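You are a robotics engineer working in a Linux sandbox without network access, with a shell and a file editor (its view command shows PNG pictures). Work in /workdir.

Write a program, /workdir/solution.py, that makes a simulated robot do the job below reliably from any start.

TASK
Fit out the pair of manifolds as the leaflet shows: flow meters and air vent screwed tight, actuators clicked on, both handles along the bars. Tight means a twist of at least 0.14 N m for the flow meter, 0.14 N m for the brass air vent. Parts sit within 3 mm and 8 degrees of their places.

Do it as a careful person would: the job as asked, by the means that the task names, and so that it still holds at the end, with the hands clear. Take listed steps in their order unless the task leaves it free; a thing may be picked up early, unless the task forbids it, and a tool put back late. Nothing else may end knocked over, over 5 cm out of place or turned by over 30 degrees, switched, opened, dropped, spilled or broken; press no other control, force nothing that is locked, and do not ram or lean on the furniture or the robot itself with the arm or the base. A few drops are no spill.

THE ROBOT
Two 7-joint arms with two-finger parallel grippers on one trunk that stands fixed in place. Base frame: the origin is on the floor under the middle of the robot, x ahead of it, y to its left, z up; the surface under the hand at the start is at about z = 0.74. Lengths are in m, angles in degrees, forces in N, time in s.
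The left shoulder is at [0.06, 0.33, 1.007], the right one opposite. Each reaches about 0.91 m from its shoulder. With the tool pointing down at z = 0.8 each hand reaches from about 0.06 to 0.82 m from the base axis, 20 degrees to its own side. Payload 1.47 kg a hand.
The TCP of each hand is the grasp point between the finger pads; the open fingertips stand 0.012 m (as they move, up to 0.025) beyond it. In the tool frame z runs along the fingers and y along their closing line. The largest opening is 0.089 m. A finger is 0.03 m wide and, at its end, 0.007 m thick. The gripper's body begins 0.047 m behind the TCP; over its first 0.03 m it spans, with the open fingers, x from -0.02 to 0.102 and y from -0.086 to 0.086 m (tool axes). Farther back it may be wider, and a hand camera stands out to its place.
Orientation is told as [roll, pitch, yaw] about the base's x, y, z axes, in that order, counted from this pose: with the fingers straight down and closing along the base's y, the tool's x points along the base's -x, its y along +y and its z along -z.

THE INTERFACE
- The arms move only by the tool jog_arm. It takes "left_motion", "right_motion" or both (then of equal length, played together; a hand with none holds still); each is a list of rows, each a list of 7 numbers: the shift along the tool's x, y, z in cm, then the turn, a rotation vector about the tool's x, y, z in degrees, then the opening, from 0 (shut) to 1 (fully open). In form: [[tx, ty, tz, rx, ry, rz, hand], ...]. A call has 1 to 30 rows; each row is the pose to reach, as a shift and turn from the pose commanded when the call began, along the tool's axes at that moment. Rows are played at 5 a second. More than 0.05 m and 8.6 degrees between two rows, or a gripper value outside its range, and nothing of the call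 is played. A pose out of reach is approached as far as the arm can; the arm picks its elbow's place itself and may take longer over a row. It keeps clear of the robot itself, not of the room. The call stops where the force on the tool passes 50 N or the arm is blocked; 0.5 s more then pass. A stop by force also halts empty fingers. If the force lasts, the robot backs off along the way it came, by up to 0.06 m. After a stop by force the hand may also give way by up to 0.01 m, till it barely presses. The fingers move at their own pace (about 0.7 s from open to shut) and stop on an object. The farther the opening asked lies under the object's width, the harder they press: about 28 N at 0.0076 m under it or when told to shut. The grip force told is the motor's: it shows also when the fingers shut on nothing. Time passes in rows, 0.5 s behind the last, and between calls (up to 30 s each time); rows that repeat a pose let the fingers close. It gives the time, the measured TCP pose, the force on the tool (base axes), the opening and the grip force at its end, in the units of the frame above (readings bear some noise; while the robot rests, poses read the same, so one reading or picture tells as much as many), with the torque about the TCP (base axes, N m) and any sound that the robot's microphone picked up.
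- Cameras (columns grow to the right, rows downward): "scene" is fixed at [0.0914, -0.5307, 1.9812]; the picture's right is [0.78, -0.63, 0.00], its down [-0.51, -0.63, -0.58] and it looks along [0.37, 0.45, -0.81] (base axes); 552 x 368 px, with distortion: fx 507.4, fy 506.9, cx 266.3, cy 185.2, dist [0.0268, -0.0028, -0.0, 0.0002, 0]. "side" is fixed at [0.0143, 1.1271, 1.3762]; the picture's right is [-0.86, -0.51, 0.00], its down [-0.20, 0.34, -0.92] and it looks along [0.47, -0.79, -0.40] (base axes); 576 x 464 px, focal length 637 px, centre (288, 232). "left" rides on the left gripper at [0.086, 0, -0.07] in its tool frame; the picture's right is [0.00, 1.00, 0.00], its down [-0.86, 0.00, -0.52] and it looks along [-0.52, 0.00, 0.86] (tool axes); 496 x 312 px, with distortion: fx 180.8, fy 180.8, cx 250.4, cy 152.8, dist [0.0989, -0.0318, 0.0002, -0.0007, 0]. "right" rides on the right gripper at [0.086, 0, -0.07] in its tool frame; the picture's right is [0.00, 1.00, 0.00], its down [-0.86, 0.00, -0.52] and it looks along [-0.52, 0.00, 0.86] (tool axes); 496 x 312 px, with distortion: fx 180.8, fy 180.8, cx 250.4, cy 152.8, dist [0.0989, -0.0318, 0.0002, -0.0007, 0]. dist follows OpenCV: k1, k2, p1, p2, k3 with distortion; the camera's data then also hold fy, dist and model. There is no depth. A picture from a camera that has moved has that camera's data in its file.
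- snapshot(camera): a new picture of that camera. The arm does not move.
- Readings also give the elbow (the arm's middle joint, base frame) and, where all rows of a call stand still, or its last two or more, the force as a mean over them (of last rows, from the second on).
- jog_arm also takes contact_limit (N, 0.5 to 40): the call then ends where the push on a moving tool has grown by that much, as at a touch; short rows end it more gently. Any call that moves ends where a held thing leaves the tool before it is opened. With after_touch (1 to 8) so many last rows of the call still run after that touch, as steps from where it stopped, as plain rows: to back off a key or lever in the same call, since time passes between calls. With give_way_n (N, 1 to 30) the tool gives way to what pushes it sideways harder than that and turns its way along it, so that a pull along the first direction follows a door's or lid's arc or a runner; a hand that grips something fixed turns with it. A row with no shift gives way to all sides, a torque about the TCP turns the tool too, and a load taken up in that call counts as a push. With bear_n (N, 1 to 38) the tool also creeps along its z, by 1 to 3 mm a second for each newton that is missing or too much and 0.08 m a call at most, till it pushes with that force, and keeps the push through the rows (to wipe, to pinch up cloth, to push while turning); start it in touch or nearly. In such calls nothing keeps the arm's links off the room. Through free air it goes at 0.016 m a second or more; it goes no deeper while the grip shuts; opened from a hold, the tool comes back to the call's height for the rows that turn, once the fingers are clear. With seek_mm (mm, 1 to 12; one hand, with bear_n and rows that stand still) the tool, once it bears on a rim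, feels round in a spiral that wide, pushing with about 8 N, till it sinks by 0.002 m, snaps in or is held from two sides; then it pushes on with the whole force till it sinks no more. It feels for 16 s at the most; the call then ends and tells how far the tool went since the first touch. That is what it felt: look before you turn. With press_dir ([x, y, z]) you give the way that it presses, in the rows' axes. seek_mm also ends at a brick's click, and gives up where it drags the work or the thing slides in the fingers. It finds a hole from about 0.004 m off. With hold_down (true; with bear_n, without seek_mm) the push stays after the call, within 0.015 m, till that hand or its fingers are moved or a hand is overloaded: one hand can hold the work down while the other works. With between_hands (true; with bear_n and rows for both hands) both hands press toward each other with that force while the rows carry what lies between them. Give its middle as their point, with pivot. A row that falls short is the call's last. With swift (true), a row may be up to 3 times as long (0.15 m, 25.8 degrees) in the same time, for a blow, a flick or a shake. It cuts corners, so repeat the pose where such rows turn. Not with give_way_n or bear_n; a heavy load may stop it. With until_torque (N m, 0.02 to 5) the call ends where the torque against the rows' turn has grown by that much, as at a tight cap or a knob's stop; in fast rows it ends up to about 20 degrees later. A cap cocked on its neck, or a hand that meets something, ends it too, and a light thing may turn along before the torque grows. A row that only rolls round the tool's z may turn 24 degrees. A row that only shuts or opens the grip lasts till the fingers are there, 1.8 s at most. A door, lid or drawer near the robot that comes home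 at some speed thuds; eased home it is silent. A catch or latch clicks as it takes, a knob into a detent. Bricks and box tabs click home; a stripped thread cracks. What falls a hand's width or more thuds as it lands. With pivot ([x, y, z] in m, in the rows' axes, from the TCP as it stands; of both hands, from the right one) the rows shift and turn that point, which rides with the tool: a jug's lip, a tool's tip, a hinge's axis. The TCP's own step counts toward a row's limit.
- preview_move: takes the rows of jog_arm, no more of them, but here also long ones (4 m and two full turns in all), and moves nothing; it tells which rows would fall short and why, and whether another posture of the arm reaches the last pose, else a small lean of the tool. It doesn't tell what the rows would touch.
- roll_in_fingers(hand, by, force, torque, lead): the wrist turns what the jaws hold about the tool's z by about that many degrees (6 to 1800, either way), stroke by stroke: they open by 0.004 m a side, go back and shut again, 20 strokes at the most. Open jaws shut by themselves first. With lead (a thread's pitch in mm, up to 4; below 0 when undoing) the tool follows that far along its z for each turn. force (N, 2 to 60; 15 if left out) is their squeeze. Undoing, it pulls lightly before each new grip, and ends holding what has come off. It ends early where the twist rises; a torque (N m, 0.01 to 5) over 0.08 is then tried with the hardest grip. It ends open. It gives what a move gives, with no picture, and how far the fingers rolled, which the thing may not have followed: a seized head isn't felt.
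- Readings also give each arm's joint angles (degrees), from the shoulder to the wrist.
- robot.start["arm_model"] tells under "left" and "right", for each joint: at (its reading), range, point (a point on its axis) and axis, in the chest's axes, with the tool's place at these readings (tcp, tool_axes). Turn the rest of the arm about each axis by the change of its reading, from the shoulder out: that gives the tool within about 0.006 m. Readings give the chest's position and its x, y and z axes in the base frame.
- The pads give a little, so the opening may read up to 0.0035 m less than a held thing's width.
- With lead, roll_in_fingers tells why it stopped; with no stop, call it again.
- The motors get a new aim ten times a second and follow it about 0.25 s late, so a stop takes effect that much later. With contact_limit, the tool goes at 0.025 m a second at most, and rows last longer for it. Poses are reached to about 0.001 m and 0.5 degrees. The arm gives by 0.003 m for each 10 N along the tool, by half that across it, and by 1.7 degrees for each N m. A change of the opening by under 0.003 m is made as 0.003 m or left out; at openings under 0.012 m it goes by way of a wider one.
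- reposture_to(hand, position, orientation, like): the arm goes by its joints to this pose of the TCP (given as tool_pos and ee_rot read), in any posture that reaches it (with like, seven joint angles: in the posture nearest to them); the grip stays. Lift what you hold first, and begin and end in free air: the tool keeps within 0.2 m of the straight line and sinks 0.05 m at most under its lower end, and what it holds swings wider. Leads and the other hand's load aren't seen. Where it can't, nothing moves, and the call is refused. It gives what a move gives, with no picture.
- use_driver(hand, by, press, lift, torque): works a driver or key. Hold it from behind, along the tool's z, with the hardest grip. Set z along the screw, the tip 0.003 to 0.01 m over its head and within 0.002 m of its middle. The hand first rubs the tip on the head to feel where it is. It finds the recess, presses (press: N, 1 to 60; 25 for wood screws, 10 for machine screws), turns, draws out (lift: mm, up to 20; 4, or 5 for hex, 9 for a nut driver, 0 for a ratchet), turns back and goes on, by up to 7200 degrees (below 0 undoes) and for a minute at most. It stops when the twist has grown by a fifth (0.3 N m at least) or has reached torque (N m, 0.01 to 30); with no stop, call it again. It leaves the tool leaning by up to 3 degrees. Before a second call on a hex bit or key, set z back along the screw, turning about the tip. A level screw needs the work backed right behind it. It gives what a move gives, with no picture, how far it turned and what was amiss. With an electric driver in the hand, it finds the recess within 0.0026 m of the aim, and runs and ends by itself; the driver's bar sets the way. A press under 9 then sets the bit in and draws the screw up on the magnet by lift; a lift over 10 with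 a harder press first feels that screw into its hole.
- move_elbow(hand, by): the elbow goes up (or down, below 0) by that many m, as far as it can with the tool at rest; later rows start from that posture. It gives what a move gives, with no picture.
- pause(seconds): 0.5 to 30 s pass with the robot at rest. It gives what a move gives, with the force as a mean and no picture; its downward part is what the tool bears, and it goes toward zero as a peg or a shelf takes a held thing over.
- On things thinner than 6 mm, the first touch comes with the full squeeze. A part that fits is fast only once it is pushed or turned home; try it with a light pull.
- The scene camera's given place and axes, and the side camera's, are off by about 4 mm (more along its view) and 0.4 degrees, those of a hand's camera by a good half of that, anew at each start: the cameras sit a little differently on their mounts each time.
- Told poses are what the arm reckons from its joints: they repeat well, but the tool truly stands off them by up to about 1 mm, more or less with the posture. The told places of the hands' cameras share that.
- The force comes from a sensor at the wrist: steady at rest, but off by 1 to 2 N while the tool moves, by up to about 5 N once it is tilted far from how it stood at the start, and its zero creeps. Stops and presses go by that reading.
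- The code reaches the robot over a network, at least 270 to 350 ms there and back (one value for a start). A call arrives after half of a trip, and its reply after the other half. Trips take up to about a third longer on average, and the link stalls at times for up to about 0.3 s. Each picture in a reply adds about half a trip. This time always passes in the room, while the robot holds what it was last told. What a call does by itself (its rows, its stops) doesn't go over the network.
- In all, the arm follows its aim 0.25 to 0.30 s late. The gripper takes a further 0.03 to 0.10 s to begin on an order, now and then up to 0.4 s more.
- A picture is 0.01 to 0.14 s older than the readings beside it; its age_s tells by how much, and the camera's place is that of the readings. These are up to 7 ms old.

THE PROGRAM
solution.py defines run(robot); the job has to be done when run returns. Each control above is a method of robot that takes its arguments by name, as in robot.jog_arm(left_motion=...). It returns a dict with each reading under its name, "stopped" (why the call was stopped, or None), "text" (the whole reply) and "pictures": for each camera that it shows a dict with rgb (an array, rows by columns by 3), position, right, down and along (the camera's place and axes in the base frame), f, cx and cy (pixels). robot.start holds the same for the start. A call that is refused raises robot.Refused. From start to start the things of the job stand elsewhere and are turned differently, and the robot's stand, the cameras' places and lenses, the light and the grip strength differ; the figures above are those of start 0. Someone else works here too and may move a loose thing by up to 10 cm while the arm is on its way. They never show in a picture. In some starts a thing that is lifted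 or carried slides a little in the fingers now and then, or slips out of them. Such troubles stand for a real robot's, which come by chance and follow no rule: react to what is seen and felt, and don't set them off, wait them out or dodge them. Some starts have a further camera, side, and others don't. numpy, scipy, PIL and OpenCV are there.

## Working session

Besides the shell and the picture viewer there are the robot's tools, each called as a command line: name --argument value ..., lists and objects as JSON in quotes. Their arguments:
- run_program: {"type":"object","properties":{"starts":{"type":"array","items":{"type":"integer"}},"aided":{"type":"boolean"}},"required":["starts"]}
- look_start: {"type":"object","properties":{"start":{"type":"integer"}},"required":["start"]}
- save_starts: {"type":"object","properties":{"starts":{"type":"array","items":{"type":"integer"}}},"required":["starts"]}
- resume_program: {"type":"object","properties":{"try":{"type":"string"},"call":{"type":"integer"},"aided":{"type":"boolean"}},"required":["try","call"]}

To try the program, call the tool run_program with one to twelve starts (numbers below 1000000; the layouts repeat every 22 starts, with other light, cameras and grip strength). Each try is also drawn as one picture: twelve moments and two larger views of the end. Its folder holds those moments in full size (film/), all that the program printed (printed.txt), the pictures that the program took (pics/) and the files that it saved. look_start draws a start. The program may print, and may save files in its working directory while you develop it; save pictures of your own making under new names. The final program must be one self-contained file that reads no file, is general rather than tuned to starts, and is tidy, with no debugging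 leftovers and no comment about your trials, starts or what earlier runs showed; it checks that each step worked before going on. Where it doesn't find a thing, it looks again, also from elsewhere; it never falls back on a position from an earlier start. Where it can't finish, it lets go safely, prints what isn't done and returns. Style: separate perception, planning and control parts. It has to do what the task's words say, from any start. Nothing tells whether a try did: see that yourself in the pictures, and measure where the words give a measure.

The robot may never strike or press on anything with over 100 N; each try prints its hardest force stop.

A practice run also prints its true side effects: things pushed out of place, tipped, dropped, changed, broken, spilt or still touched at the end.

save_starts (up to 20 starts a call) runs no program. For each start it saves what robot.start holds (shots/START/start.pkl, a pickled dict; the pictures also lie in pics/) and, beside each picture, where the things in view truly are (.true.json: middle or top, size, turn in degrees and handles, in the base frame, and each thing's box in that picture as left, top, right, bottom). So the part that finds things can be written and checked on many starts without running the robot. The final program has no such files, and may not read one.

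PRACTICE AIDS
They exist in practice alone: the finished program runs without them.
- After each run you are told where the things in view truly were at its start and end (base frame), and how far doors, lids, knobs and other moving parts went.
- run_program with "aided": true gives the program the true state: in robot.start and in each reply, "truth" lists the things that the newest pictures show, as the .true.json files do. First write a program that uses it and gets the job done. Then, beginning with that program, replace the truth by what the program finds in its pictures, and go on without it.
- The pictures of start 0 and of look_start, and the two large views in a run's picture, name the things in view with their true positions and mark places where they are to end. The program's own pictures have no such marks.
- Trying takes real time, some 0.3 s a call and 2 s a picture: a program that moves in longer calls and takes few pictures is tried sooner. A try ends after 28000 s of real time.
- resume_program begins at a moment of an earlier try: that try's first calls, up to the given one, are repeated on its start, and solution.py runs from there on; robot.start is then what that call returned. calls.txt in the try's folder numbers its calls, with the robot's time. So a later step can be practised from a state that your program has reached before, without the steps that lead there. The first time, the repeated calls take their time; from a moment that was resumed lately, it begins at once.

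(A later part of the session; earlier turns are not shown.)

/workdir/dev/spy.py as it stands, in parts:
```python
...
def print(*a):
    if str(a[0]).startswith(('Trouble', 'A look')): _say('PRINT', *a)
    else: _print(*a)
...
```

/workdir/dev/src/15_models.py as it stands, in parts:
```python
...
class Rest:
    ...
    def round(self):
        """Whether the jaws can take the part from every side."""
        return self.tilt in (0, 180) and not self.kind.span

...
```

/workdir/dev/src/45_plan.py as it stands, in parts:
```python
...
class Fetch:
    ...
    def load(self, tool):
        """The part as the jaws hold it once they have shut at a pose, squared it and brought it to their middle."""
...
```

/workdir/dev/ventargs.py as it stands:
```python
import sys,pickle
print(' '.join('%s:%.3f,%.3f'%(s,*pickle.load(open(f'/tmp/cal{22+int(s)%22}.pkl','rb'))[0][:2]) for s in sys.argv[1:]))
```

View /workdir/runs/039_start124/film.png

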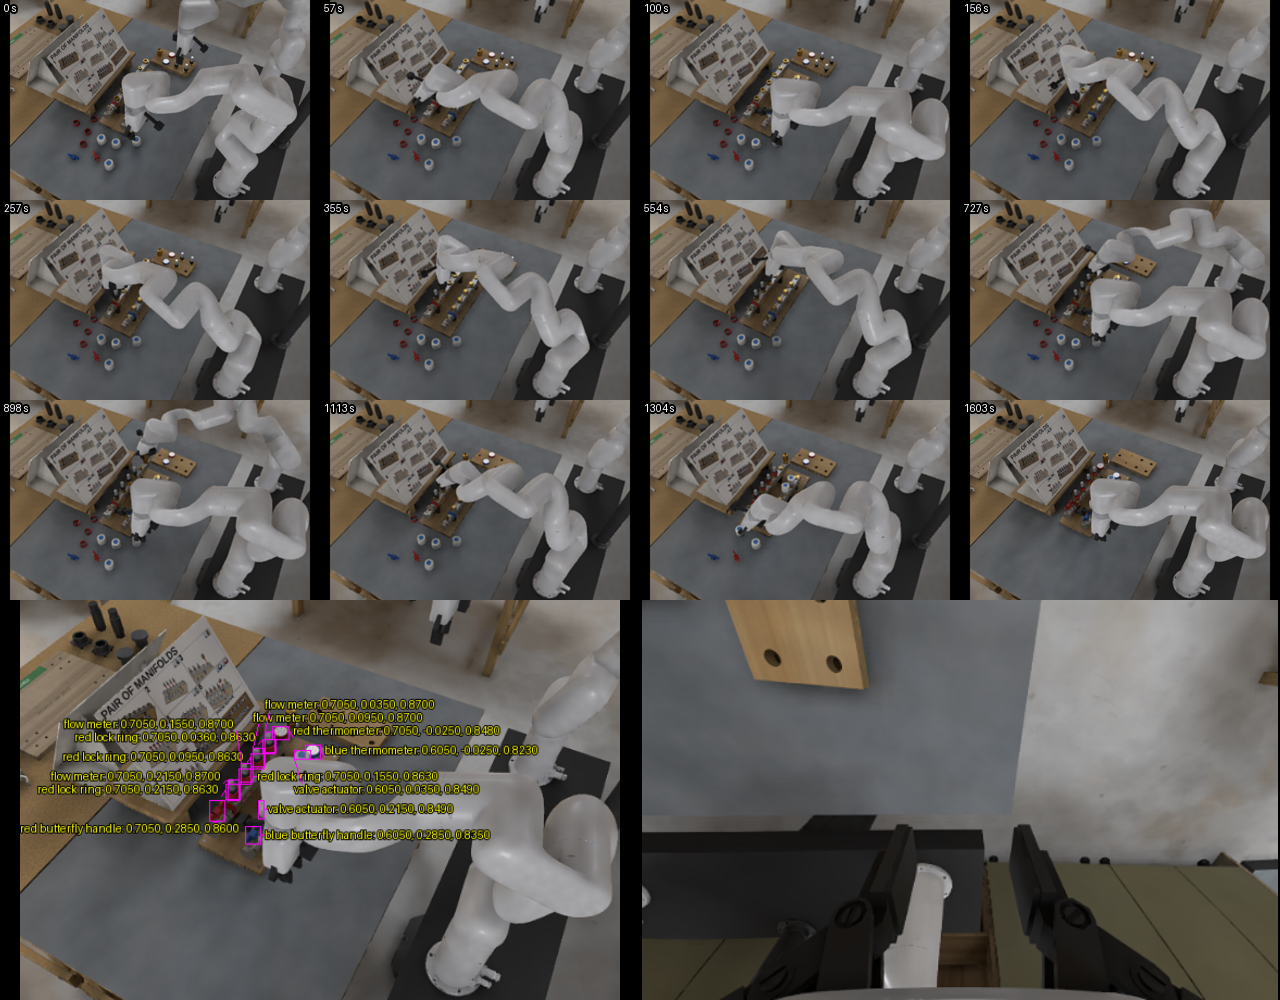

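```bash
cd /workdir && export OMP_NUM_THREADS=1; ls /tmp/cal*.pkl | wc -l; nproc; for grp in "113 114 115" "116 117 118" "119 120 121" "122 123 124"; do (timeout 560 python dev/ventmeasure.py 039 $(python dev/ventargs.py $grp) 2>&1 | tail -4) & done; wait; sed -n 1,30p dev/lib.py
```

```text
22
1
113 screwings 5 views 7 last 711 of 773 fit 0.55 offset mm [-0.2 -0.1  0.1] tilt 0.2
114 screwings 5 views 8 last 708 of 755 fit 0.61 offset mm [ 0.1 -0.1  0.4] tilt 0.3
115 screwings 5 views 12 last 743 of 784 fit 0.58 offset mm [-0.5 -0.1  0.7] tilt 0.0
116 screwings 5 views 9 last 734 of 783 fit 0.74 offset mm [ 0.5  0.4 -0.2] tilt 0.6
117 screwings 5 views 10 last 786 of 828 fit 0.74 offset mm [ 0.  -0.1  0.1] tilt 0.5
118 screwings 5 views 8 last 714 of 757 fit 0.62 offset mm [-0.1 -0.3  1. ] tilt 0.8
119 screwings 5 views 10 last 747 of 792 fit 0.75 offset mm [ 1.  -0.   0.1] tilt 0.5
120 screwings 5 views 9 last 731 of 779 fit 0.75 offset mm [0.4 0.1 1.3] tilt 0.5
121 screwings 5 views 8 last 721 of 765 fit 0.60 offset mm [-0.1  0.2  0.3] tilt 0.3
122 screwings 5 views 9 last 723 of 768 fit 0.59 offset mm [-1.  -1.3  1.2] tilt 1.7
123 screwings 5 views 8 last 730 of 773 fit 0.62 offset mm [-0.4  1.1  1. ] tilt 0.8
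124 screwings 5 views 9 last 766 of 814 fit 0.62 offset mm [ 0.4 -0.2  0.2] tilt 0.6
import sys,pickle,glob,time,os
exec(''.join(open(f).read() for f in sorted(glob.glob('/workdir/dev/src/*.py'))))
def tool_of(r,h): return Pose(np.array(r[h+'_tool_pos']),Rotation.from_euler('xyz',r[h+'_ee_rot'],degrees=True).as_matrix()@TOOL_DOWN)
def survey(start):
    data,o=pickle.load(open(glob.glob(f'/workdir/runs/01[23]_start{start}/survey.pkl')[0],'rb'))
    C={'left':Calibration(),'right':Calibration()}
    V={'left':[],'right':[]}; truth={}
    for h,p,r in data:
        V[h].append(View(p,0.0887,C[h]))
        for t in r['truth']: truth[(t['name'],tuple(t['centre']))]=t
    for h in V: C[h].table=table_colour(V[h][:1])
    f=f'/tmp/cal{start}.pkl'; M=None
    if os.path.exists(f):
        at,ax,C['left'].mount,C['right'].mount=pickle.load(open(f,'rb')); M=Pose(at,ax)
    return V,list(truth.values()),M
def draw(v,bodies,sc=3,all_edges=False,col=(0,255,0)):
    im=cv2.resize((255*(v.image/255)**0.75).astype(np.uint8)[...,::-1],None,fx=sc,fy=sc,interpolation=cv2.INTER_CUBIC)
    for b in bodies:
        if all_edges:
            import copy
            S=[copy.copy(s) for s in b.solids]
            for s in S: s.edges='tsb' if isinstance(s,Tube) else 'a'
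            b=Body(S,b.pose)
        p,_=b.outline(v.eye,max(0.001,2*v.pixel_size(b.pose.at))); p=b.pose.apply(p); p=p[v.inside(v.project(p))]
        for q in (v.project(p)+0.5)*sc-0.5: cv2.circle(im,(int(round(q[0])),int(round(q[1]))),1,col,-1)
    return im
KN=lambda:{'red lock ring':RING,'flow meter':FLOW_METER,'valve actuator':ACTUATOR,'red thermometer':RED_THERMOMETER,'blue thermometer':BLUE_THERMOMETER,'red butterfly handle':RED_HANDLE,'blue butterfly handle':BLUE_HANDLE}
def true_parts(T):
    K=KN()
    P=[(K[t['name']],Pose.upright(*t['centre'][:2],t['foot_top_z'][0],t['yaw'])) for t in T if t['name'] in K]
```

```bash
cd /workdir && grep -n "met something" solution.py; head -c 1500 runs/039_start124/calls.txt; echo; grep -n -i -E "stop|touch|contact|thud|block" runs/039_start124/calls.txt | cut -c1-260 | head -60
```

```text
2013:            raise Mishap(f"the {self.hand} hand met something on its way")
2060:            raise Mishap(f"the {self.hand} hand met something as it swung back")
1 3.5 s reposture_to
2 7.8 s reposture_to
3 11.4 s jog_arm
4 11.8 s snapshot
5 16.1 s jog_arm
6 16.5 s snapshot
7 20.6 s jog_arm
8 21.0 s snapshot
9 24.7 s jog_arm
10 25.1 s snapshot
11 29.2 s jog_arm
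12 29.6 s snapshot
13 31.9 s jog_arm
14 32.2 s snapshot
15 35.0 s jog_arm
16 36.1 s reposture_to
17 39.6 s jog_arm
18 40.0 s snapshot
19 44.4 s jog_arm
20 44.7 s snapshot
21 48.0 s jog_arm
22 48.3 s snapshot
23 52.1 s jog_arm
24 52.4 s snapshot
25 57.5 s jog_arm
26 57.9 s snapshot
27 62.2 s jog_arm
28 62.5 s snapshot
29 66.0 s jog_arm
30 66.3 s snapshot
31 69.3 s jog_arm
32 69.7 s snapshot
33 72.5 s jog_arm
34 72.8 s snapshot
35 77.4 s jog_arm
36 77.7 s snapshot
37 80.8 s jog_arm
38 81.1 s snapshot
39 84.7 s jog_arm
40 85.0 s snapshot
41 89.0 s jog_arm
42 89.4 s snapshot
43 93.0 s jog_arm
44 93.4 s snapshot
45 97.3 s jog_arm
46 97.7 s snapshot
47 99.8 s jog_arm
48 100.9 s reposture_to
49 102.8 s jog_arm
50 103.1 s snapshot
51 106.3 s jog_arm
52 107.4 s reposture_to
53 112.4 s jog_arm
54 114.3 s jog_arm
55 114.7 s snapshot
56 117.5 s jog_arm
57 118.6 s jog_arm
58 122.1 s jog_arm
59 122.4 s snapshot
60 123.8 s jog_arm
61 125.1 s jog_arm
62 125.4 s snapshot
63 127.7 s jog_arm
64 129.1 s jog_arm
65 132.4 s jog_arm
66 133.5 s jog_arm
67 133.8 s snapshot
68 135.8 s jog_arm
69 139.8 s jog_arm
70 141.9 s jog_arm
71 143.2 s jog_arm
72 144.7 s jog_arm
73 145.1 s snapshot
74 147.3 s jog_arm
75 150.2 s jog_arm
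76 151.6 s jog_arm
77 151.9 s snapshot
78 153.3 s jog_arm
79 156.0 s jog_arm
80 1
```

```bash
cd /workdir && sed -n 1935,2500p solution.py
```

```text
    def look(self):
        picture = self.link.call("snapshot", camera=self.hand)["pictures"][self.hand]
        return View(picture, self.opening, self.calibration)

    def go_home(self):
        self.link.call("reposture_to", hand=self.hand, position=self.reach.home.at.tolist(), orientation=[0, 0, 180],
                       like=HOME_JOINTS)
        self.aim = self.tool

    def play(self, poses, widths=None, **options):
        """Go through poses and openings in one call. Returns why it stopped early, if it did."""
        widths = widths or [self.width] * len(poses)
        start, steps = self.aim, [self.aim.inverse() @ pose for pose in poses]
        rows = [np.r_[step.at * 100, turn_vector(step.axes), min(width / OPEN, 1)].tolist()
                for step, width in zip(steps, widths)]
        stopped = self.link.call("jog_arm", **{f"{self.hand}_motion": rows}, **options)["stopped"]
        self.aim, self.width = self.tool if stopped else poses[-1], widths[-1]
        if stopped and "row's line" in stopped:
            line = poses[-1].at - start.at
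            share = (self.tool.at - start.at) @ line / (line @ line + 1e-12)
            self.aim = Pose(start.at + share * line, poses[-1].axes)
        if self.load and (abs(self.opening - self.load.width) > 5 * MM or "left the tool" in (stopped or "")):
            self.check_load()
        return stopped

    def check_load(self):
        """Let the fingers settle on what is left of a hold that has changed, and report it."""
        load, self.load = self.load, None
        self.play([self.aim] * 4)
        if self.opening < 3 * MM:
            raise Lost(load.kind, self.tool.apply(load.pose.at), "slipped out of the fingers")
        self.load = replace(load, width=self.opening)
        raise Shifted(f"the {load.kind.name} has shifted in the fingers")

    def glide(self, goal, step, **options):
        """Go straight to a pose. Returns why it stopped early, if it did."""
        poses = self.reach.glide(self.aim, goal, step)
        for first in range(0, len(poses), 25):
            if stopped := self.play(poses[first:first + 25], **options):
                return stopped
        return None

    def arrived(self):
        """Whether the tool is at its aim. The aim is drawn toward the tool, all the way if it is far off."""
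        shift, rotation = self.tool.at - self.aim.at, turn_vector(self.tool.axes @ self.aim.axes.T)
        near = np.linalg.norm(shift) < 2.2 * MM and np.linalg.norm(rotation) < 1.5
        share = 0.25 if near else 1.0
        self.aim = Pose(self.aim.at + share * shift, turn_about(share * rotation) @ self.aim.axes)
        return near

    def move(self, goal, step=ROW_SHIFT):
        """Go to a pose through free air; if that fails, go back."""
        start, idle = self.aim, np.linalg.norm(self.force)
        for _ in range(3):
            stopped = self.glide(goal, step)
            if not stopped and self.arrived():
                return
            if stopped or np.linalg.norm(self.force) > idle + BUMP:
                break
        self.glide(start, step / 2)
        self.arrived()
        raise Mishap(f"the {self.hand} arm {stopped or 'does not reach its goal'}")

    def rise_to(self, pose):
        """Go straight up to the height of a pose."""
        if pose.at[2] > self.aim.at[2]:
            self.move(self.aim.raised(pose.at[2] - self.aim.at[2]), GENTLE)

    def feel(self, goal, limit=TOUCH, step=1.25 * MM):
        """Go slowly toward a pose. True if a touch ended the move."""
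        if np.linalg.norm(turn_vector(goal.axes @ self.aim.axes.T)) > 0.5:
            self.play([Pose(self.aim.at, goal.axes)])
        return bool(self.glide(goal, step, contact_limit=limit))

    def approach(self, goal, limit=BUMP):
        """Go slowly to a pose among things, none of which may be in the way."""
        if self.feel(goal, limit, 6 * MM):
            raise Mishap(f"the {self.hand} hand met something on its way")
        if not self.arrived():
            self.move(goal)

    def set_fingers(self, width):
        if self.play([self.aim], [width]):
            self.play([self.aim], [width])

    def release(self):
        self.load = None
        self.set_fingers(self.opening + PLAY)

    def excess(self, rest):
        """How far the load is above a pose."""
        return self.tool.apply(self.load.pose.at)[2] - rest.at[2]

    def lower(self, rest, slot):
        """Let the load down toward its rest in a slot until it touches. False if it meets nothing there."""
        seated = rest @ self.load.pose.inverse()
        self.move(seated.raised(slot.top - slot.rest + HEADROOM))
        return self.feel(seated.raised(-5 * MM))

    def work_in(self, rest, slot):
        """Push a load that has caught on a rim toward its rest, and feel round for the way if it stays up."""
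        self.feel(self.aim.raised(-self.excess(rest) - 5 * MM), slot.push)
        if self.excess(rest) > slot.leeway:
            self.play([self.aim] * 2, bear_n=slot.push, seek_mm=3.5, press_dir=(self.aim.axes.T @ -UP).tolist())
            self.aim = self.tool

    def lift_off(self):
        """Lift the load gently. False if it holds fast."""
        return not self.feel(self.aim.raised(15 * MM), HARDEST_PULL, 2.5 * MM)

    def press(self):
        """Push down ever harder, giving way to the sides, until something snaps; then come back."""
        start, idle = self.aim, self.force
        for _ in range(20):
            margin = HARDEST_PUSH - np.linalg.norm(self.force)
            shift = [*(self.force - idle)[:2] * SIDE_GIVE, -min(4 * MM, margin * PUSH_GIVE)]
            if self.link.snapped or margin < 1 or self.play([self.aim.moved(shift)]):
                break
        self.play(self.reach.glide(self.aim, start, 8 * MM))

    def regrip(self, start, axis, width):
        """Let go, swing back about the vertical through a point to a pose, and take hold. Returns the idle twist."""
        back = [self.aim, *arc(start, axis, -turn_vector(self.aim.axes @ start.axes.T)[2], 0), start]
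        if self.play(back, [width + PLAY] * len(back)):
            raise Mishap(f"the {self.hand} hand met something as it swung back")
        idle = self.twist(axis)
        self.set_fingers(0)
        if not self.holds(width):
            raise Mishap("the part is not between the fingers")
        return idle

    def snug(self, start, axis, sweep, idle):
        """Turn by small steps. True once the twist shows that the thread is tight."""
        angle, twists = 0, [0.0]
        while angle < sweep:
            step = min(3 if twists[-1] > SNUG / 3 else 7, sweep - angle)
            self.play(arc(start, axis, angle, angle + step))
            angle += step
            twists.append(self.twist(axis) - idle)
            if min(twists[-2:]) > SNUG or twists[-1] > SNUG + 0.1:
                return True
        return min(twists[-8:]) > SNUG - 0.04

    def screw(self, start, axis, sweep, kind):
        """Turn a part clockwise, stroke by stroke, until it is tight."""
        for _ in range(MOST_TURN // sweep):
            self.regrip(start, axis, kind.width)
            if self.play(arc(start, axis, 0, sweep), until_torque=RUN_DOWN):
                if self.snug(start, axis, sweep, self.regrip(start, axis, kind.width)):
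                    return
        raise Mishap(f"the {kind.name} does not come tight")


# ======================================================================
# The job
# ======================================================================

ATTEMPTS = 12
WOUND = 70
CLOSE = 0.22
SAG = 45 * MM
SLIDES = np.arange(5, -43, -2.5)
FIRST_LOOKS = ((0.56, 0.10, 15), (0.52, -0.05, 30), (0.52, 0.22, 0))
MANIFOLD_LOOKS = ((0, 25, 0.30), (-70, 0, 0.22), (0, 15, 0.21), (90, 0, 0.22))
RACK_LOOKS = tuple(product((0, 60, -60), ((-0.08, -0.36, 0), (0.06, -0.36, 0))))
CLOSE_LOOKS = ((-65, 0), (0, 28), (65, 0))
TABLE_SPOTS = ((0.72, -0.32), (0.55, -0.30), (0.75, 0.30), (0.76, 0.50), (0.55, 0.50), (0.52, 0.25))
MORE_SPOTS = ((0.45, 0.10), (0.42, 0.62), (0.70, 0.65), (0.85, 0.40), (0.66, 0.10), (0.30, 0.02), (0.33, 0.33),
              (0.42, -0.45), (0.68, -0.48), (0.85, -0.38), (0.45, -0.12), (0.66, -0.10), (0.33, -0.33))


class Job:
    """Works through the leaflet's steps, with one arm at a time."""

    def __init__(self, robot):
        self.link = Link(robot)
        self.arms = {hand: Arm(self.link, hand) for hand in ("right", "left")}
        self.slots = leaflet()
        self.scene = self.planner = self.busy = None

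    # Getting about

    def use(self, hand, afresh=False):
        """An empty arm in a plain posture, with the other one out of its way."""
        arm = self.arms[hand]
        if afresh or self.busy != hand or slant(arm.aim) > STEEP or np.abs(arm.joints[[2, 4]]).max() > WOUND:
            self.park()
        self.busy = hand
        return arm

    def park(self):
        """Bring the busy arm home; straight up and then by its joints if it cannot glide there."""
        if self.busy:
            arm = self.arms[self.busy]
            if self.attempt(self.travel, arm, arm.reach.home):
                arm.move(arm.reach.within(arm.aim.raised(arm.reach.home.at[2] - arm.aim.at[2])))
            arm.go_home()
            self.busy = None

    def travel(self, arm, goal, width=None, step=ROW_SHIFT):
        """Bring a hand over everything to a pose. The fingers narrow before the way and widen after it."""
        width = arm.width if width is None else width
        arm.width = min(arm.width, width)
        cloud = np.vstack([hand_cloud(arm.load.width), arm.load.points]) if arm.load else hand_cloud(arm.width)
        for corner in self.planner.route(arm.hand, arm.joints, arm.aim, goal, cloud):
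            arm.move(corner, step)
        if width > arm.width:
            arm.set_fingers(width)

    # Looking

    def find_manifold(self):
        """Find the manifold, and learn from it how each camera sits on its hand."""
        for arm in self.arms.values():
            arm.go_home()
        arm = self.use("right")
        for x, y, heading in FIRST_LOOKS:
            arm.move(Pose(np.array([x, -y, 1.04]), attitude(heading, 25)))
            views = [arm.look()]
            arm.calibration.table = table_colour(views)
            pose, score = spot_manifold(views[0])
            if score > 0.3:
                break
        else:
            raise Mishap("the manifold is not to be seen")
        self.scene = Scene(pose)
        self.planner = Planner(self.scene, {hand: arm.reach for hand, arm in self.arms.items()})
        for hand, arm in self.arms.items():
            side = arm.reach.side
            for aside, lean, distance in MANIFOLD_LOOKS[hand == "right":]:
                target = self.scene.manifold.apply([0, side * 0.05, 0.09])
                self.travel(self.use(hand), self.planner.viewpoint(hand, target, side * aside, lean, distance))
                views.append(arm.look())
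                if arm.calibration.table is None:
                    arm.calibration.table = table_colour(views[-1:])
            self.scene.manifold, share = calibrate(views, self.scene.manifold)
            if share < 0.3:
                raise Mishap("the manifold's outlines do not fit")
            self.planner = Planner(self.scene, self.planner.reaches)
            self.survey(spot for spot in TABLE_SPOTS if spot[1] * side > 0)
            for aside, spot in RACK_LOOKS * (hand == "right"):
                self.survey([self.scene.manifold.apply(spot)[:2]], aside, lambda: self.scene.rack)
        self.survey(MORE_SPOTS, enough=lambda: not self.scene.lacking())

    def look_at(self, target, aside, lean, distance):
        """A view of a point from the hand on its side; from where that hand is if it cannot get there."""
        arm = self.use("left" if target[1] > 0 else "right")
        try:
            self.travel(arm, self.planner.viewpoint(arm.hand, target, aside, lean, distance), OPEN)
        except Mishap as mishap:
            print(f"A look is left out: {mishap}")
        return arm.look()

    def review(self, view, aside=0):
        """Take in a view, and look from three sides at whatever in it may be a part that has gone astray."""
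        scene = self.scene
        scene.update(view)
        for place in scene.leads(view) if scene.upset else ():
            if scene.lacking() and all(np.linalg.norm(place - other) > 25 * MM for other in scene.checked):
                scene.locate([self.look_at(place, aside + more, lean, 0.19) for more, lean in CLOSE_LOOKS], place)

    def survey(self, spots, aside=0, enough=lambda: False):
        """Look at spots of the table from above, one after the other, until enough has been found."""
        for x, y in spots:
            if enough():
                return
            away = min(np.linalg.norm(arm.reach.shoulder[:2] - [x, y]) for arm in self.arms.values())
            lean = np.interp(away, (0.3, 0.48, 0.66, 0.85), (0, 28, 28, STEEP - 1))
            self.review(self.look_at(np.array([x, y, TABLE_Z]), aside, lean, 0.31), aside)

    def search(self, kind, place, asides=(0,)):
        """Look for the missing parts of a kind, standing or fallen: at a place, and then farther and farther off."""
        def found():
            return self.scene.missing(kind) <= 0

        place = tuple(place[:2])
        spots = sorted(TABLE_SPOTS + MORE_SPOTS,
                       key=lambda spot: (spot[1] * place[1] < 0, np.linalg.norm(np.subtract(spot, place))))
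        for aside in asides:
            self.scene.upset, self.scene.checked = True, []
            self.survey([place], aside, found)
            if not found():
                self.review(self.look_at(np.array([*place, TABLE_Z]), aside + 50, 0, 0.24), aside)
            self.survey(spots, aside, found)

    def find(self, slot):
        """The loose parts that will do for a slot; only the one that is on it, if one is. Look if none is known."""
        def known():
            return [part for part in self.scene.loose if part.kind is slot.kind]

        place = (self.scene.manifold @ slot.place).at
        if not known():
            self.search(slot.kind, place, (0, 40, -40))
        if not known():
            raise Impasse(f"no {slot.kind.name} is to be seen")
        return [part for part in known() if np.linalg.norm(part.pose.at - place) < 30 * MM] or known()

    def watch(self, arm):
        """Look at what an arm holds and allow for how far it has slid. Returns the view."""
        view, load = arm.look(), arm.load
        before = view.tool @ load.shown
        now = sight_height(view, Body(load.kind.solids, before), SLIDES, self.scene.bodies(), 0.15)
        if now is None:
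            raise Mishap(f"the {load.kind.name} is not seen where it was held")
        if abs(now.at[2] - before.at[2]) > 1.5 * MM:
            arm.load = load.moved(view.tool.axes.T @ UP * (now.at[2] - before.at[2]))
        return view

    # Taking a part

    def face(self, slot):
        """Bring a hand over what is to be taken next for a slot, once that has been looked at from close by.

        Strays go first, since they get harder to reach as the manifold fills.
        """
        for tries in range(ATTEMPTS):
            parts = self.find(slot)
            fetch = (self.planner.fetch(slot, [part for part in parts if part.stray])
                     or self.planner.fetch(slot, [part for part in parts if not part.stray]))
            if fetch is None:
                self.survey([part.pose.at[:2] for part in parts], (30, -30)[self.scene.looks % 2])
                raise Impasse(f"there is no way to take the {slot.kind.name}")
            arm, above = self.arms[fetch.hand], fetch.way()[-1]
            ready = self.busy == fetch.hand and abs(arm.width - fetch.opening) < MM and arm.aim.near(above, 12 * MM, 10)
            if tries and ready:
                return arm, fetch
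            try:
                self.travel(self.use(fetch.hand, fetch.grip.lean > STEEP), above, fetch.opening)
            except Mishap:
                self.planner.tried.append(fetch.tool)
                raise
            if tries and fetch.part.seen == self.scene.looks and fetch.part.range < CLOSE:
                return arm, fetch
            self.review(arm.look())
        raise Impasse(f"the {slot.kind.name} is not where it seems to be")

    def take(self, arm, fetch):
        """Pick up a part from above it. It may shift in the fingers only if it is just to be put down elsewhere."""
        way = fetch.way()[1:]
        self.planner.tried.append(fetch.tool)
        self.scene.loose.remove(fetch.part)
        try:
            arm.load = self.grasp(arm, fetch)
            if fetch.part.stray:
                arm.approach(way[0], HARDEST_PULL)
            self.withdraw(arm, way)
        except Mishap as mishap:
            if fetch.slot or not isinstance(mishap, Shifted):
                self.put_back(arm, fetch)
                raise
            self.withdraw(arm, way)

    def grasp(self, arm, fetch):
        """Go down to a part and shut the fingers on it. Returns it as their load."""
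        part, way, others = fetch.part, fetch.way(), self.scene.bodies()
        arm.move(way[-1])
        for pose in way[-2::-1]:
            arm.approach(pose)
        if fetch.slot is None:
            arm.set_fingers(0)
            if arm.opening < 3 * MM:
                raise Mishap(f"the fingers have missed the {part.kind.name}")
            return replace(fetch.load(arm.tool), width=arm.opening)
        pose = sight_resting(arm.look(), part, others)
        if pose is None:
            raise Mishap(f"the {part.kind.name} is not between the fingers")
        part.pose = pose
        arm.move(fetch.tool)
        arm.set_fingers(0)
        load, view = fetch.load(arm.tool), arm.look()
        shown = sight_height(view, Body(part.kind.solids, arm.tool @ load.pose), (0,), others)
        if shown is None or not arm.holds(load.width):
            raise Mishap(f"the fingers have no proper hold of the {part.kind.name}")
        return replace(load, width=arm.opening, shown=view.tool.inverse() @ shown)

    def withdraw(self, arm, way):
        """Leave a place among things by those poses of a way that lie above the hand."""
        for pose in way:
            if pose.at[2] > arm.aim.at[2] + MM:
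                arm.move(pose, GENTLE)

    def put_back(self, arm, fetch):
        """Let what an arm holds down the way it came until it touches, let go and see where the part is."""
        way = fetch.way()
        try:
            for pose in way[::-1] if arm.load else ():
                if pose.at[2] < arm.aim.at[2] - MM and arm.feel(pose, TOUCH, 2.5 * MM):
                    break
        finally:
            arm.load = None
            arm.set_fingers(fetch.opening)
            self.withdraw(arm, way[1:])
        self.search(fetch.part.kind, fetch.part.pose.at)

    def bring_back(self, arm, fetch):
        """Carry a part that hangs low in the fingers gently back to where it came from."""
        arm.move(arm.reach.within(arm.aim.raised(SAG)), GENTLE)
        arm.load = arm.load.moved(arm.tool.axes.T @ UP * -SAG)
        self.travel(arm, arm.reach.within(fetch.way()[-1].raised(SAG)), step=GENTLE)
        self.put_back(arm, fetch)

    def set_down(self, arm):
        """Put what an arm holds on a free spot of the table."""
        tool, _ = self.planner.berthing(arm.hand, arm.load, self.planner.room())
        if tool is None:
            raise Mishap(f"there is no room to put the {arm.load.kind.name} down")
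        self.travel(arm, tool.raised(BERTH_HEIGHT))
        self.let_go(arm)

    def let_go(self, arm):
        """Lower what an arm holds until it touches or the fingers are down, let go and see how it comes to rest."""
        above, load = arm.aim, arm.load
        foot, tips = (above.apply(points)[:, 2].min() - TABLE_Z for points in (load.points, hand_cloud(load.width)))
        try:
            if not arm.feel(above.raised(15 * MM - min(foot, tips)), BUMP, 6 * MM):
                arm.feel(above.raised(2 * MM - tips))
        finally:
            arm.release()
            arm.play([arm.aim] * 5)
            arm.rise_to(above)
        self.search(load.kind, above.at)

    # Putting it in its place

    def seat(self, arm, fetch):
        """Put the part that an arm holds into its slot and let go of it. Returns the part as it is then seen."""
        slot = fetch.slot
        part = Part(slot.kind, (self.scene.manifold @ slot.place).raised(slot.rest))
        try:
            self.insert(arm, slot)
        except Shifted:
            self.bring_back(arm, fetch)
            raise
        except Lost as lost:
            if np.linalg.norm((lost.place - part.pose.at)[:2]) > 40 * MM:
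                raise
        self.scene.loose.append(part)
        view = arm.look()
        if part.kind.dial and facing(part, view) < 0.55:
            view = self.look_at(part.pose.at, 0, 15, 0.16)
        pose = sight_fitted(view, part, self.scene.bodies(part))
        if pose is None:
            self.scene.loose.remove(part)
            raise Lost(part.kind, part.pose.at, "is not seen in its place")
        part.pose = pose
        return part

    def hover(self, arm, slot):
        """Bring a held part over its slot. Returns its place there, as it is turned, and the tool's pose."""
        angle, _ = self.planner.seating(arm.hand, arm.load, slot, self.planner.room(slot.base and slot.base.part))
        if angle is None:
            raise Mishap(f"there is no room to fit the {slot.name}")
        turned = slot.place @ Pose.upright(0, 0, 0, angle)
        hover = (self.scene.manifold @ turned).raised(slot.top + HOVER) @ arm.load.pose.inverse()
        self.travel(arm, hover)
        return turned, hover

    def insert(self, arm, slot):
        turned, hover = self.hover(arm, slot)
        if slot.kind.dial:
            view = self.watch(arm)
            arm.load = arm.load.turned(sight_turn(view, Part(slot.kind, view.tool @ arm.load.shown)))
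            turned, hover = self.hover(arm, slot)
        try:
            rest = self.sink(arm, slot, turned, hover)
            if slot.fastening == "thread":
                arm.play(arc(arm.aim.raised(-MM), rest.at, 0, FIRST_TURN))
            arm.release()
        finally:
            arm.rise_to(hover)

    def sink(self, arm, slot, turned, hover):
        """Sight a slot and lower the held part until it is in or holds fast. Returns the part's pose there."""
        for _ in range(3):
            arm.move(hover, GENTLE)
            view = self.watch(arm)
            manifold = sight_slot(view, self.scene, slot, Body(slot.kind.solids, view.tool @ arm.load.pose))
            rest = (manifold @ turned).raised(slot.rest)
            if arm.lower(rest, slot):
                if arm.excess(rest) > slot.leeway:
                    self.watch(arm)
                if arm.excess(rest) > slot.leeway:
                    arm.work_in(rest, slot)
                if arm.excess(rest) < slot.leeway or self.link.snapped or not arm.lift_off():
                    return rest
        raise Mishap(f"the {slot.name} does not go in")

    def screw(self, slot):
        hand, tool, sweep = self.planner.stance(slot, self.busy)
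        arm, width = self.use(hand), slot.kind.width + PLAY
        self.travel(arm, tool.raised(0.045), width)
        axis = (sight_slot(arm.look(), self.scene, slot) @ slot.place).at
        tool = tool.moved(axis - (self.scene.manifold @ slot.place).at)
        arm.move(tool.raised(0.045))
        try:
            arm.approach(tool)
            arm.screw(tool, axis, sweep, slot.kind)
        finally:
            arm.set_fingers(width)
            arm.rise_to(tool.raised(0.06))

    def click(self, slot):
        hand, tool = self.planner.pressing(slot.part, self.busy)
        arm = self.use(hand)
        self.travel(arm, tool.raised(HOVER), 0.0)
        arm.move(tool.raised(8 * MM))
        if arm.feel(tool.raised(-5 * MM)):
            arm.press()
        arm.rise_to(tool.raised(HOVER))
        if not self.link.snapped:
            raise Mishap(f"the {slot.name} did not click")

    def fill(self, slot):
        """Fetch, seat and fasten one part, going on from where an earlier attempt ended."""
        if slot.part is None:
            part = self.find(slot)[0]
            if not self.scene.sits(part, slot):
                arm, fetch = self.face(slot)
                self.take(arm, fetch)
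                if fetch.slot is None:
                    return
                part = self.seat(arm, fetch)
            if not self.scene.sits(part, slot):
                raise Mishap(f"the {slot.name} does not sit right")
            slot.part, part.pose = part, (self.scene.manifold @ slot.place).raised(slot.rest)
            self.scene.loose.remove(part)
            self.scene.fitted.append(part)
        if slot.fastening == "thread":
            self.screw(slot)
        if slot.fastening == "click" and not self.link.snapped:
            self.click(slot)
        slot.part.pose, slot.done = self.scene.manifold @ slot.place, True

    def attempt(self, step, *arguments):
        """Try a step. If it goes wrong, say so, look for what is lost and return the mishap."""
        try:
            step(*arguments)
        except Mishap as mishap:
            print(f"Trouble: {mishap}")
            if isinstance(mishap, Lost):
                self.attempt(self.search, mishap.kind, mishap.place)
            return mishap
        return None

    def empty_hands(self):
        """Put down what a hand still holds: on a free spot if that can be done, or else on what lies under it."""
        for arm, step in product(self.arms.values(), (self.set_down, self.set_down, self.let_go)):
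            if arm.load:
                self.attempt(step, arm)

    def work(self):
        self.find_manifold()
        for slot in self.slots:
            patience, self.link.snapped, self.planner.tried = ATTEMPTS, False, []
            while patience > 0 and not slot.done and (slot.base is None or slot.base.done):
                patience -= ATTEMPTS / 2 if isinstance(self.attempt(self.fill, slot), Impasse) else 1
                self.empty_hands()
        self.park()


def run(robot):
    job = Job(robot)
    job.attempt(job.work)
    undone = [slot.name for slot in job.slots if not slot.done]
    print("Not done: " + ", ".join(undone) if undone else "All parts are fitted.")
```

```bash
cd /workdir && python - <<'E'
import json,glob,numpy as np
fs=sorted(glob.glob('runs/039_start124/pics/*.json'),key=lambda f:int(f.split('/')[-1].split('_')[0]))
for f in fs:
    n,h=f.split('/')[-1][:-5].split('_'); n=int(n)
    if 50<n<420:
        d=json.load(open(f)); print(n,h,np.round(d['position'],3),np.round(d['along'],2))
E
awk '{printf "%s:%s:%s  ", $1,$2,$4} NR%8==0{print ""}' runs/039_start124/calls.txt | sed -n 6,52p
```

```text
52 left [0.818 0.4   1.048] [ 0.1   0.   -0.99]
54 left [0.676 0.094 1.048] [-0.05  0.03 -1.  ]
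57 left [ 0.356 -0.05   1.037] [-0.18  0.23 -0.96]
59 left [0.491 0.329 1.005] [-0.52 -0.   -0.85]
64 right [ 0.513 -0.481  1.033] [-0.3   0.1  -0.95]
71 left [ 0.554 -0.256  0.931] [-0.35  0.39 -0.85]
76 left [ 0.556 -0.256  0.869] [-0.34  0.38 -0.86]
80 left [ 0.555 -0.255  0.869] [-0.34  0.38 -0.86]
86 left [0.788 0.238 0.99 ] [-0.5  -0.13 -0.86]
93 left [0.78  0.173 0.99 ] [-0.45  0.26 -0.86]
98 left [0.766 0.276 1.004] [-0.37 -0.37 -0.85]
155 left [ 0.613 -0.25   0.95 ] [-0.25  0.27 -0.93]
159 left [ 0.613 -0.249  0.885] [-0.25  0.27 -0.93]
162 left [ 0.612 -0.25   0.885] [-0.24  0.27 -0.93]
167 left [0.78  0.154 1.006] [-0.36  0.   -0.93]
174 left [0.758 0.104 1.006] [-0.26  0.25 -0.93]
179 left [0.758 0.205 1.022] [-0.25 -0.25 -0.93]
231 left [ 0.544 -0.316  0.949] [-0.24  0.27 -0.93]
234 left [ 0.543 -0.316  0.885] [-0.24  0.27 -0.93]
237 left [ 0.543 -0.316  0.885] [-0.24  0.27 -0.93]
242 left [0.779 0.095 1.006] [-0.36  0.   -0.93]
249 left [0.759 0.044 1.006] [-0.26  0.25 -0.93]
253 left [0.754 0.123 1.033] [-0.17 -0.09 -0.98]
306 right [ 0.613 -0.254  0.962] [-0.19 -0.04 -0.98]
310 right [ 0.612 -0.252  0.899] [-0.19 -0.04 -0.98]
313 right [ 0.612 -0.253  0.898] [-0.19 -0.04 -0.98]
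319 right [ 0.574 -0.262  1.05 ] [-0.06 -0.01 -1.  ]
321 right [ 0.61  -0.347  0.937] [-0.28  0.44 -0.86]
323 right [ 0.568 -0.263  0.965] [-0.06 -0.01 -1.  ]
325 right [ 0.588 -0.17   0.937] [-0.16 -0.49 -0.86]
328 right [ 0.612 -0.279  0.962] [-0.19  0.05 -0.98]
331 right [ 0.613 -0.28   0.898] [-0.19  0.05 -0.98]
334 right [ 0.612 -0.279  0.898] [-0.19  0.05 -0.98]
339 right [0.745 0.075 1.02 ] [-0.13 -0.14 -0.98]
345 right [0.762 0.036 1.019] [-0.2  -0.   -0.98]
350 right [0.715 0.07  1.042] [-0.01 -0.02 -1.  ]
405 right [ 0.766 -0.222  0.948] [-0.35 -0.08 -0.93]
409 right [ 0.764 -0.223  0.888] [-0.35 -0.07 -0.93]
412 right [ 0.764 -0.222  0.888] [-0.35 -0.08 -0.93]
417 right [ 0.755 -0.033  1.009] [-0.26 -0.26 -0.93]
41:89.0:jog_arm  42:89.4:snapshot  43:93.0:jog_arm  44:93.4:snapshot  45:97.3:jog_arm  46:97.7:snapshot  47:99.8:jog_arm  48:100.9:reposture_to  
49:102.8:jog_arm  50:103.1:snapshot  51:106.3:jog_arm  52:107.4:reposture_to  53:112.4:jog_arm  54:114.3:jog_arm  55:114.7:snapshot  56:117.5:jog_arm  
57:118.6:jog_arm  58:122.1:jog_arm  59:122.4:snapshot  60:123.8:jog_arm  61:125.1:jog_arm  62:125.4:snapshot  63:127.7:jog_arm  64:129.1:jog_arm  
65:132.4:jog_arm  66:133.5:jog_arm  67:133.8:snapshot  68:135.8:jog_arm  69:139.8:jog_arm  70:141.9:jog_arm  71:143.2:jog_arm  72:144.7:jog_arm  
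73:145.1:snapshot  74:147.3:jog_arm  75:150.2:jog_arm  76:151.6:jog_arm  77:151.9:snapshot  78:153.3:jog_arm  79:156.0:jog_arm  80:157.6:jog_arm  
81:158.8:jog_arm  82:162.3:jog_arm  83:166.5:jog_arm  84:167.8:jog_arm  85:171.4:jog_arm  86:175.5:jog_arm  87:176.8:jog_arm  88:180.4:jog_arm  
89:184.5:jog_arm  90:185.8:jog_arm  91:189.3:jog_arm  92:193.4:jog_arm  93:194.8:jog_arm  94:199.1:jog_arm  95:204.0:jog_arm  96:205.3:jog_arm  
97:208.8:jog_arm  98:212.9:jog_arm  99:214.3:jog_arm  100:217.7:jog_arm  101:221.8:jog_arm  102:223.1:jog_arm  103:226.7:jog_arm  104:230.8:jog_arm  
105:232.2:jog_arm  106:236.4:jog_arm  107:241.4:jog_arm  108:242.7:jog_arm  109:247.0:jog_arm  110:251.9:jog_arm  111:253.2:jog_arm  112:256.7:jog_arm  
113:260.8:jog_arm  114:262.1:jog_arm  115:264.3:jog_arm  116:267.0:jog_arm  117:268.3:jog_arm  118:269.4:jog_arm  119:270.5:jog_arm  120:271.8:jog_arm  
121:274.0:jog_arm  122:277.9:jog_arm  123:281.1:jog_arm  124:281.4:snapshot  125:285.9:jog_arm  126:289.3:jog_arm  127:289.6:snapshot  128:291.0:jog_arm  
129:292.3:jog_arm  130:292.6:snapshot  131:294.9:jog_arm  132:296.4:jog_arm  133:299.3:jog_arm  134:300.5:jog_arm  135:300.8:snapshot  136:302.9:jog_arm  
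137:306.6:jog_arm  138:308.7:jog_arm  139:310.1:jog_arm  140:311.6:jog_arm  141:311.9:snapshot  142:314.4:jog_arm  143:317.9:jog_arm  144:319.8:jog_arm  
145:320.1:snapshot  146:322.2:jog_arm  147:324.9:jog_arm  148:326.4:jog_arm  149:327.8:jog_arm  150:331.3:jog_arm  151:335.4:jog_arm  152:336.8:jog_arm  
153:340.3:jog_arm  154:345.0:jog_arm  155:346.3:jog_arm  156:349.9:jog_arm  157:354.0:jog_arm  158:355.4:jog_arm  159:358.8:jog_arm  160:363.0:jog_arm  
161:364.3:jog_arm  162:367.8:jog_arm  163:372.0:jog_arm  164:373.3:jog_arm  165:376.8:jog_arm  166:380.9:jog_arm  167:382.2:jog_arm  168:385.7:jog_arm  
169:389.9:jog_arm  170:391.4:jog_arm  171:394.9:jog_arm  172:399.1:jog_arm  173:400.4:jog_arm  174:404.0:jog_arm  175:408.6:jog_arm  176:410.1:jog_arm  
177:413.6:jog_arm  178:418.2:jog_arm  179:419.6:jog_arm  180:423.4:jog_arm  181:428.0:jog_arm  182:429.3:jog_arm  183:431.5:jog_arm  184:434.0:jog_arm  
185:435.6:jog_arm  186:436.7:jog_arm  187:437.8:jog_arm  188:439.5:jog_arm  189:441.6:jog_arm  190:446.7:jog_arm  191:447.0:snapshot  192:450.2:jog_arm  
193:453.8:jog_arm  194:454.1:snapshot  195:455.4:jog_arm  196:456.7:jog_arm  197:457.0:snapshot  198:459.3:jog_arm  199:460.7:jog_arm  200:463.9:jog_arm  
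201:465.0:jog_arm  202:465.3:snapshot  203:467.4:jog_arm  204:471.1:jog_arm  205:473.2:jog_arm  206:474.5:jog_arm  207:476.0:jog_arm  208:476.4:snapshot  
209:478.9:jog_arm  210:482.1:jog_arm  211:483.4:jog_arm  212:483.8:snapshot  213:485.1:jog_arm  214:487.9:jog_arm  215:489.4:jog_arm  216:490.7:jog_arm  
217:494.2:jog_arm  218:498.3:jog_arm  219:499.6:jog_arm  220:503.1:jog_arm  221:507.2:jog_arm  222:508.7:jog_arm  223:512.2:jog_arm  224:516.3:jog_arm  
225:517.7:jog_arm  226:521.3:jog_arm  227:525.4:jog_arm  228:527.0:jog_arm  229:530.5:jog_arm  230:534.6:jog_arm  231:536.2:jog_arm  232:539.7:jog_arm  
233:543.8:jog_arm  234:545.3:jog_arm  235:548.9:jog_arm  236:552.9:jog_arm  237:554.2:jog_arm  238:557.7:jog_arm  239:561.8:jog_arm  240:563.1:jog_arm  
241:566.7:jog_arm  242:570.9:jog_arm  243:572.4:jog_arm  244:575.9:jog_arm  245:580.1:jog_arm  246:581.4:jog_arm  247:585.0:jog_arm  248:589.1:jog_arm  
249:590.4:jog_arm  250:592.9:jog_arm  251:595.7:jog_arm  252:597.0:jog_arm  253:598.1:jog_arm  254:599.4:jog_arm  255:600.7:jog_arm  256:602.8:jog_arm  
257:607.6:jog_arm  258:608.7:jog_arm  259:610.9:reposture_to  260:614.0:jog_arm  261:614.3:snapshot  262:617.4:jog_arm  263:620.9:jog_arm  264:621.2:snapshot  
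265:622.5:jog_arm  266:624.0:jog_arm  267:624.3:snapshot  268:626.9:jog_arm  269:628.5:jog_arm  270:629.9:jog_arm  271:631.5:jog_arm  272:633.0:jog_arm  
273:633.3:snapshot  274:637.3:jog_arm  275:637.6:snapshot  276:641.2:jog_arm  277:641.5:snapshot  278:645.0:jog_arm  279:645.4:snapshot  280:652.7:jog_arm  
281:653.1:snapshot  282:655.6:jog_arm  283:659.0:jog_arm  284:659.3:snapshot  285:660.6:jog_arm  286:661.9:jog_arm  287:662.3:snapshot  288:666.0:jog_arm  
289:667.3:jog_arm  290:670.2:jog_arm  291:671.3:jog_arm  292:671.7:snapshot  293:673.7:jog_arm  294:677.5:jog_arm  295:679.6:jog_arm  296:680.9:jog_arm  
297:682.4:jog_arm  298:682.8:snapshot  299:685.4:jog_arm  300:688.9:jog_arm  301:690.2:jog_arm  302:690.5:snapshot  303:691.8:jog_arm  304:694.5:jog_arm  
305:696.0:jog_arm  306:697.3:jog_arm  307:700.4:jog_arm  308:704.1:jog_arm  309:705.7:jog_arm  310:708.9:jog_arm  311:712.5:jog_arm  312:713.9:jog_arm  
313:718.0:jog_arm  314:722.5:jog_arm  315:723.9:jog_arm  316:727.1:jog_arm  317:730.8:jog_arm  318:732.1:jog_arm  319:735.2:jog_arm  320:739.0:jog_arm  
321:740.4:jog_arm  322:743.5:jog_arm  323:747.4:jog_arm  324:748.7:jog_arm  325:751.8:jog_arm  326:755.5:jog_arm  327:756.8:jog_arm  328:760.0:jog_arm  
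329:763.7:jog_arm  330:765.1:jog_arm  331:768.2:jog_arm  332:771.9:jog_arm  333:773.2:jog_arm  334:776.4:jog_arm  335:780.1:jog_arm  336:781.8:jog_arm  
337:784.9:jog_arm  338:788.6:jog_arm  339:790.2:jog_arm  340:793.3:jog_arm  341:797.0:jog_arm  342:798.3:jog_arm  343:801.4:jog_arm  344:805.1:jog_arm  
345:806.4:jog_arm  346:808.7:jog_arm  347:811.3:jog_arm  348:812.6:jog_arm  349:813.7:jog_arm  350:815.1:jog_arm  351:817.0:jog_arm  352:820.9:jog_arm  
353:822.2:jog_arm  354:822.6:snapshot  355:825.2:jog_arm  356:826.3:jog_arm  357:829.6:jog_arm  358:829.9:snapshot  359:831.3:jog_arm  360:832.6:jog_arm  
361:832.9:snapshot  362:835.0:jog_arm  363:836.5:jog_arm  364:838.4:jog_arm  365:839.5:jog_arm  366:839.8:snapshot  367:842.0:jog_arm  368:845.3:jog_arm  
369:845.6:snapshot  370:848.8:jog_arm  371:850.9:jog_arm  372:852.6:jog_arm  373:854.4:jog_arm  374:854.7:snapshot  375:857.0:jog_arm  376:860.5:jog_arm  
377:860.8:snapshot  378:862.0:jog_arm  379:864.8:jog_arm  380:866.3:jog_arm  381:867.6:jog_arm  382:871.1:jog_arm  383:875.2:jog_arm  384:876.5:jog_arm  
385:880.1:jog_arm  386:884.2:jog_arm  387:885.8:jog_arm  388:889.3:jog_arm  389:893.5:jog_arm  390:894.8:jog_arm  391:898.3:jog_arm  392:902.5:jog_arm  
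393:903.8:jog_arm  394:907.5:jog_arm  395:911.5:jog_arm  396:912.8:jog_arm  397:916.3:jog_arm  398:920.5:jog_arm  399:922.0:jog_arm  400:925.5:jog_arm  
401:929.7:jog_arm  402:931.1:jog_arm  403:934.7:jog_arm  404:938.8:jog_arm  405:940.3:jog_arm  406:943.8:jog_arm  407:947.9:jog_arm  408:949.1:jog_arm  
409:952.7:jog_arm  410:956.8:jog_arm  411:958.0:jog_arm  412:961.5:jog_arm  413:965.7:jog_arm  414:967.0:jog_arm  415:969.5:jog_arm  416:972.4:jog_arm  
```

```bash
cd /workdir && python - <<'E'
import json,glob,numpy as np
fs=sorted(glob.glob('runs/039_start124/pics/*.json'),key=lambda f:int(f.split('/')[-1].split('_')[0]))
for f in fs:
    n,h=f.split('/')[-1][:-5].split('_'); n=int(n)
    if 420<n:
        d=json.load(open(f)); print(n,h,np.round(d['position'],3),np.round(d['along'],2))
E
grep -n "^BUMP\|^TOUCH\|^HARDEST\|^SNUG\|^RUN_DOWN" solution.py
```

```text
426 right [ 0.776 -0.084  1.011] [-0.36  0.   -0.93]
429 right [ 0.719 -0.031  1.038] [-0.05 -0.18 -0.98]
480 left [0.814 0.493 0.944] [-0.35 -0.1  -0.93]
483 left [0.814 0.493 0.853] [-0.35 -0.1  -0.93]
487 left [0.814 0.493 0.853] [-0.35 -0.1  -0.93]
492 left [ 7.670e-01 -1.000e-03  1.042e+00] [-0.31  0.19 -0.93]
498 left [ 7.680e-01 -1.000e-03  1.042e+00] [-0.31  0.18 -0.93]
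502 left [0.838 0.408 0.944] [-0.36  0.   -0.93]
505 left [0.838 0.408 0.853] [-0.36 -0.   -0.93]
508 left [0.838 0.408 0.854] [-0.36 -0.   -0.93]
514 left [0.767 0.06  1.042] [-0.31  0.18 -0.94]
520 left [0.768 0.06  1.042] [-0.31  0.18 -0.93]
523 left [0.837 0.4   0.97 ] [ 0.13 -0.07 -0.99]
527 left [0.862 0.385 0.884] [ 0.13 -0.08 -0.99]
530 left [0.863 0.385 0.884] [ 0.13 -0.08 -0.99]
537 left [0.721 0.151 1.072] [ 0.15 -0.04 -0.99]
542 left [0.721 0.151 1.017] [ 0.15 -0.04 -0.99]
547 left [0.719 0.15  1.073] [ 0.16 -0.04 -0.99]
552 left [0.684 0.339 0.921] [ 0.59 -0.05 -0.81]
555 left [0.683 0.339 0.835] [ 0.59 -0.05 -0.81]
558 left [0.683 0.339 0.835] [ 0.59 -0.05 -0.81]
563 left [0.648 0.134 1.024] [ 0.34  0.48 -0.81]
570 left [0.648 0.134 1.024] [ 0.34  0.48 -0.81]
573 left [0.6   0.35  0.926] [-0.52 -0.   -0.86]
576 left [0.6   0.35  0.855] [-0.52  0.   -0.85]
579 left [0.6   0.35  0.855] [-0.52  0.   -0.85]
584 left [ 0.679 -0.008  0.976] [-0.45  0.26 -0.86]
589 left [ 0.68  -0.008  0.976] [-0.45  0.26 -0.86]
603 left [0.645 0.534 0.928] [-0.5  -0.13 -0.86]
607 left [0.645 0.535 0.855] [-0.5  -0.13 -0.86]
610 left [0.645 0.536 0.855] [-0.5  -0.13 -0.86]
615 left [0.649 0.022 0.975] [-0.26  0.44 -0.86]
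620 left [0.649 0.021 0.976] [-0.26  0.45 -0.86]
635 left [0.751 0.443 0.927] [-0.5  -0.13 -0.86]
642 left [0.686 0.424 1.049] [-0.06 -0.01 -1.  ]
644 left [0.753 0.299 0.928] [-0.26  0.45 -0.86]
647 left [0.695 0.384 0.963] [-0.06 -0.01 -1.  ]
649 left [0.739 0.477 0.928] [-0.18 -0.48 -0.86]
651 left [0.764 0.444 0.927] [-0.37 -0.36 -0.86]
654 left [0.764 0.444 0.856] [-0.37 -0.36 -0.86]
657 left [0.764 0.444 0.856] [-0.37 -0.36 -0.86]
663 left [0.648 0.082 0.976] [-0.26  0.44 -0.86]
668 left [0.649 0.082 0.977] [-0.26  0.44 -0.86]
684 left [0.677 0.429 0.926] [-0.5  -0.13 -0.85]
688 left [0.676 0.43  0.855] [-0.5  -0.13 -0.85]
691 left [0.676 0.43  0.856] [-0.5  -0.14 -0.85]
696 left [0.649 0.142 0.976] [-0.26  0.45 -0.86]
701 left [0.648 0.142 0.976] [-0.26  0.45 -0.86]
718 right [ 0.679 -0.128  0.927] [-0.29 -0.42 -0.86]
721 right [ 0.677 -0.127  0.862] [-0.28 -0.44 -0.85]
724 right [ 0.677 -0.127  0.862] [-0.28 -0.43 -0.86]
728 right [0.647 0.05  0.958] [-0.26 -0.45 -0.86]
734 right [0.65  0.049 0.958] [-0.27 -0.44 -0.86]
737 right [0.65  0.049 0.934] [-0.27 -0.44 -0.86]
741 right [0.65  0.05  0.958] [-0.27 -0.44 -0.86]
746 right [ 0.681 -0.22   0.944] [-0.27 -0.25 -0.93]
749 right [ 0.68  -0.22   0.878] [-0.27 -0.25 -0.93]
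752 right [ 0.68  -0.22   0.878] [-0.27 -0.25 -0.93]
758 right [0.755 0.026 0.999] [-0.26 -0.26 -0.93]
761 right [0.756 0.026 0.999] [-0.26 -0.26 -0.93]
766 right [0.756 0.026 1.   ] [-0.26 -0.26 -0.93]
773 left [0.812 0.56  0.944] [-0.36 -0.04 -0.93]
776 left [0.812 0.561 0.855] [-0.36 -0.05 -0.93]
779 left [0.812 0.561 0.855] [-0.36 -0.05 -0.93]
784 left [0.607 0.213 0.972] [-0.01  0.36 -0.93]
787 left [0.606 0.214 0.948] [ 0.    0.36 -0.93]
792 left [0.605 0.213 0.974] [ 0.    0.36 -0.93]
796 left [0.72  0.454 0.929] [-0.43  0.28 -0.86]
799 left [0.72  0.454 0.839] [-0.43  0.28 -0.86]
802 left [0.72  0.454 0.839] [-0.43  0.28 -0.86]
807 left [0.706 0.2   0.981] [ 0.    0.52 -0.85]
810 left [0.705 0.198 0.956] [ 0.    0.52 -0.85]
814 left [0.706 0.199 0.982] [ 0.    0.52 -0.85]
1861:TOUCH, BUMP, HARDEST_PULL, HARDEST_PUSH = 3.0, 7.0, 15.0, 45.0
1864:RUN_DOWN, SNUG = 0.13, 0.21
```

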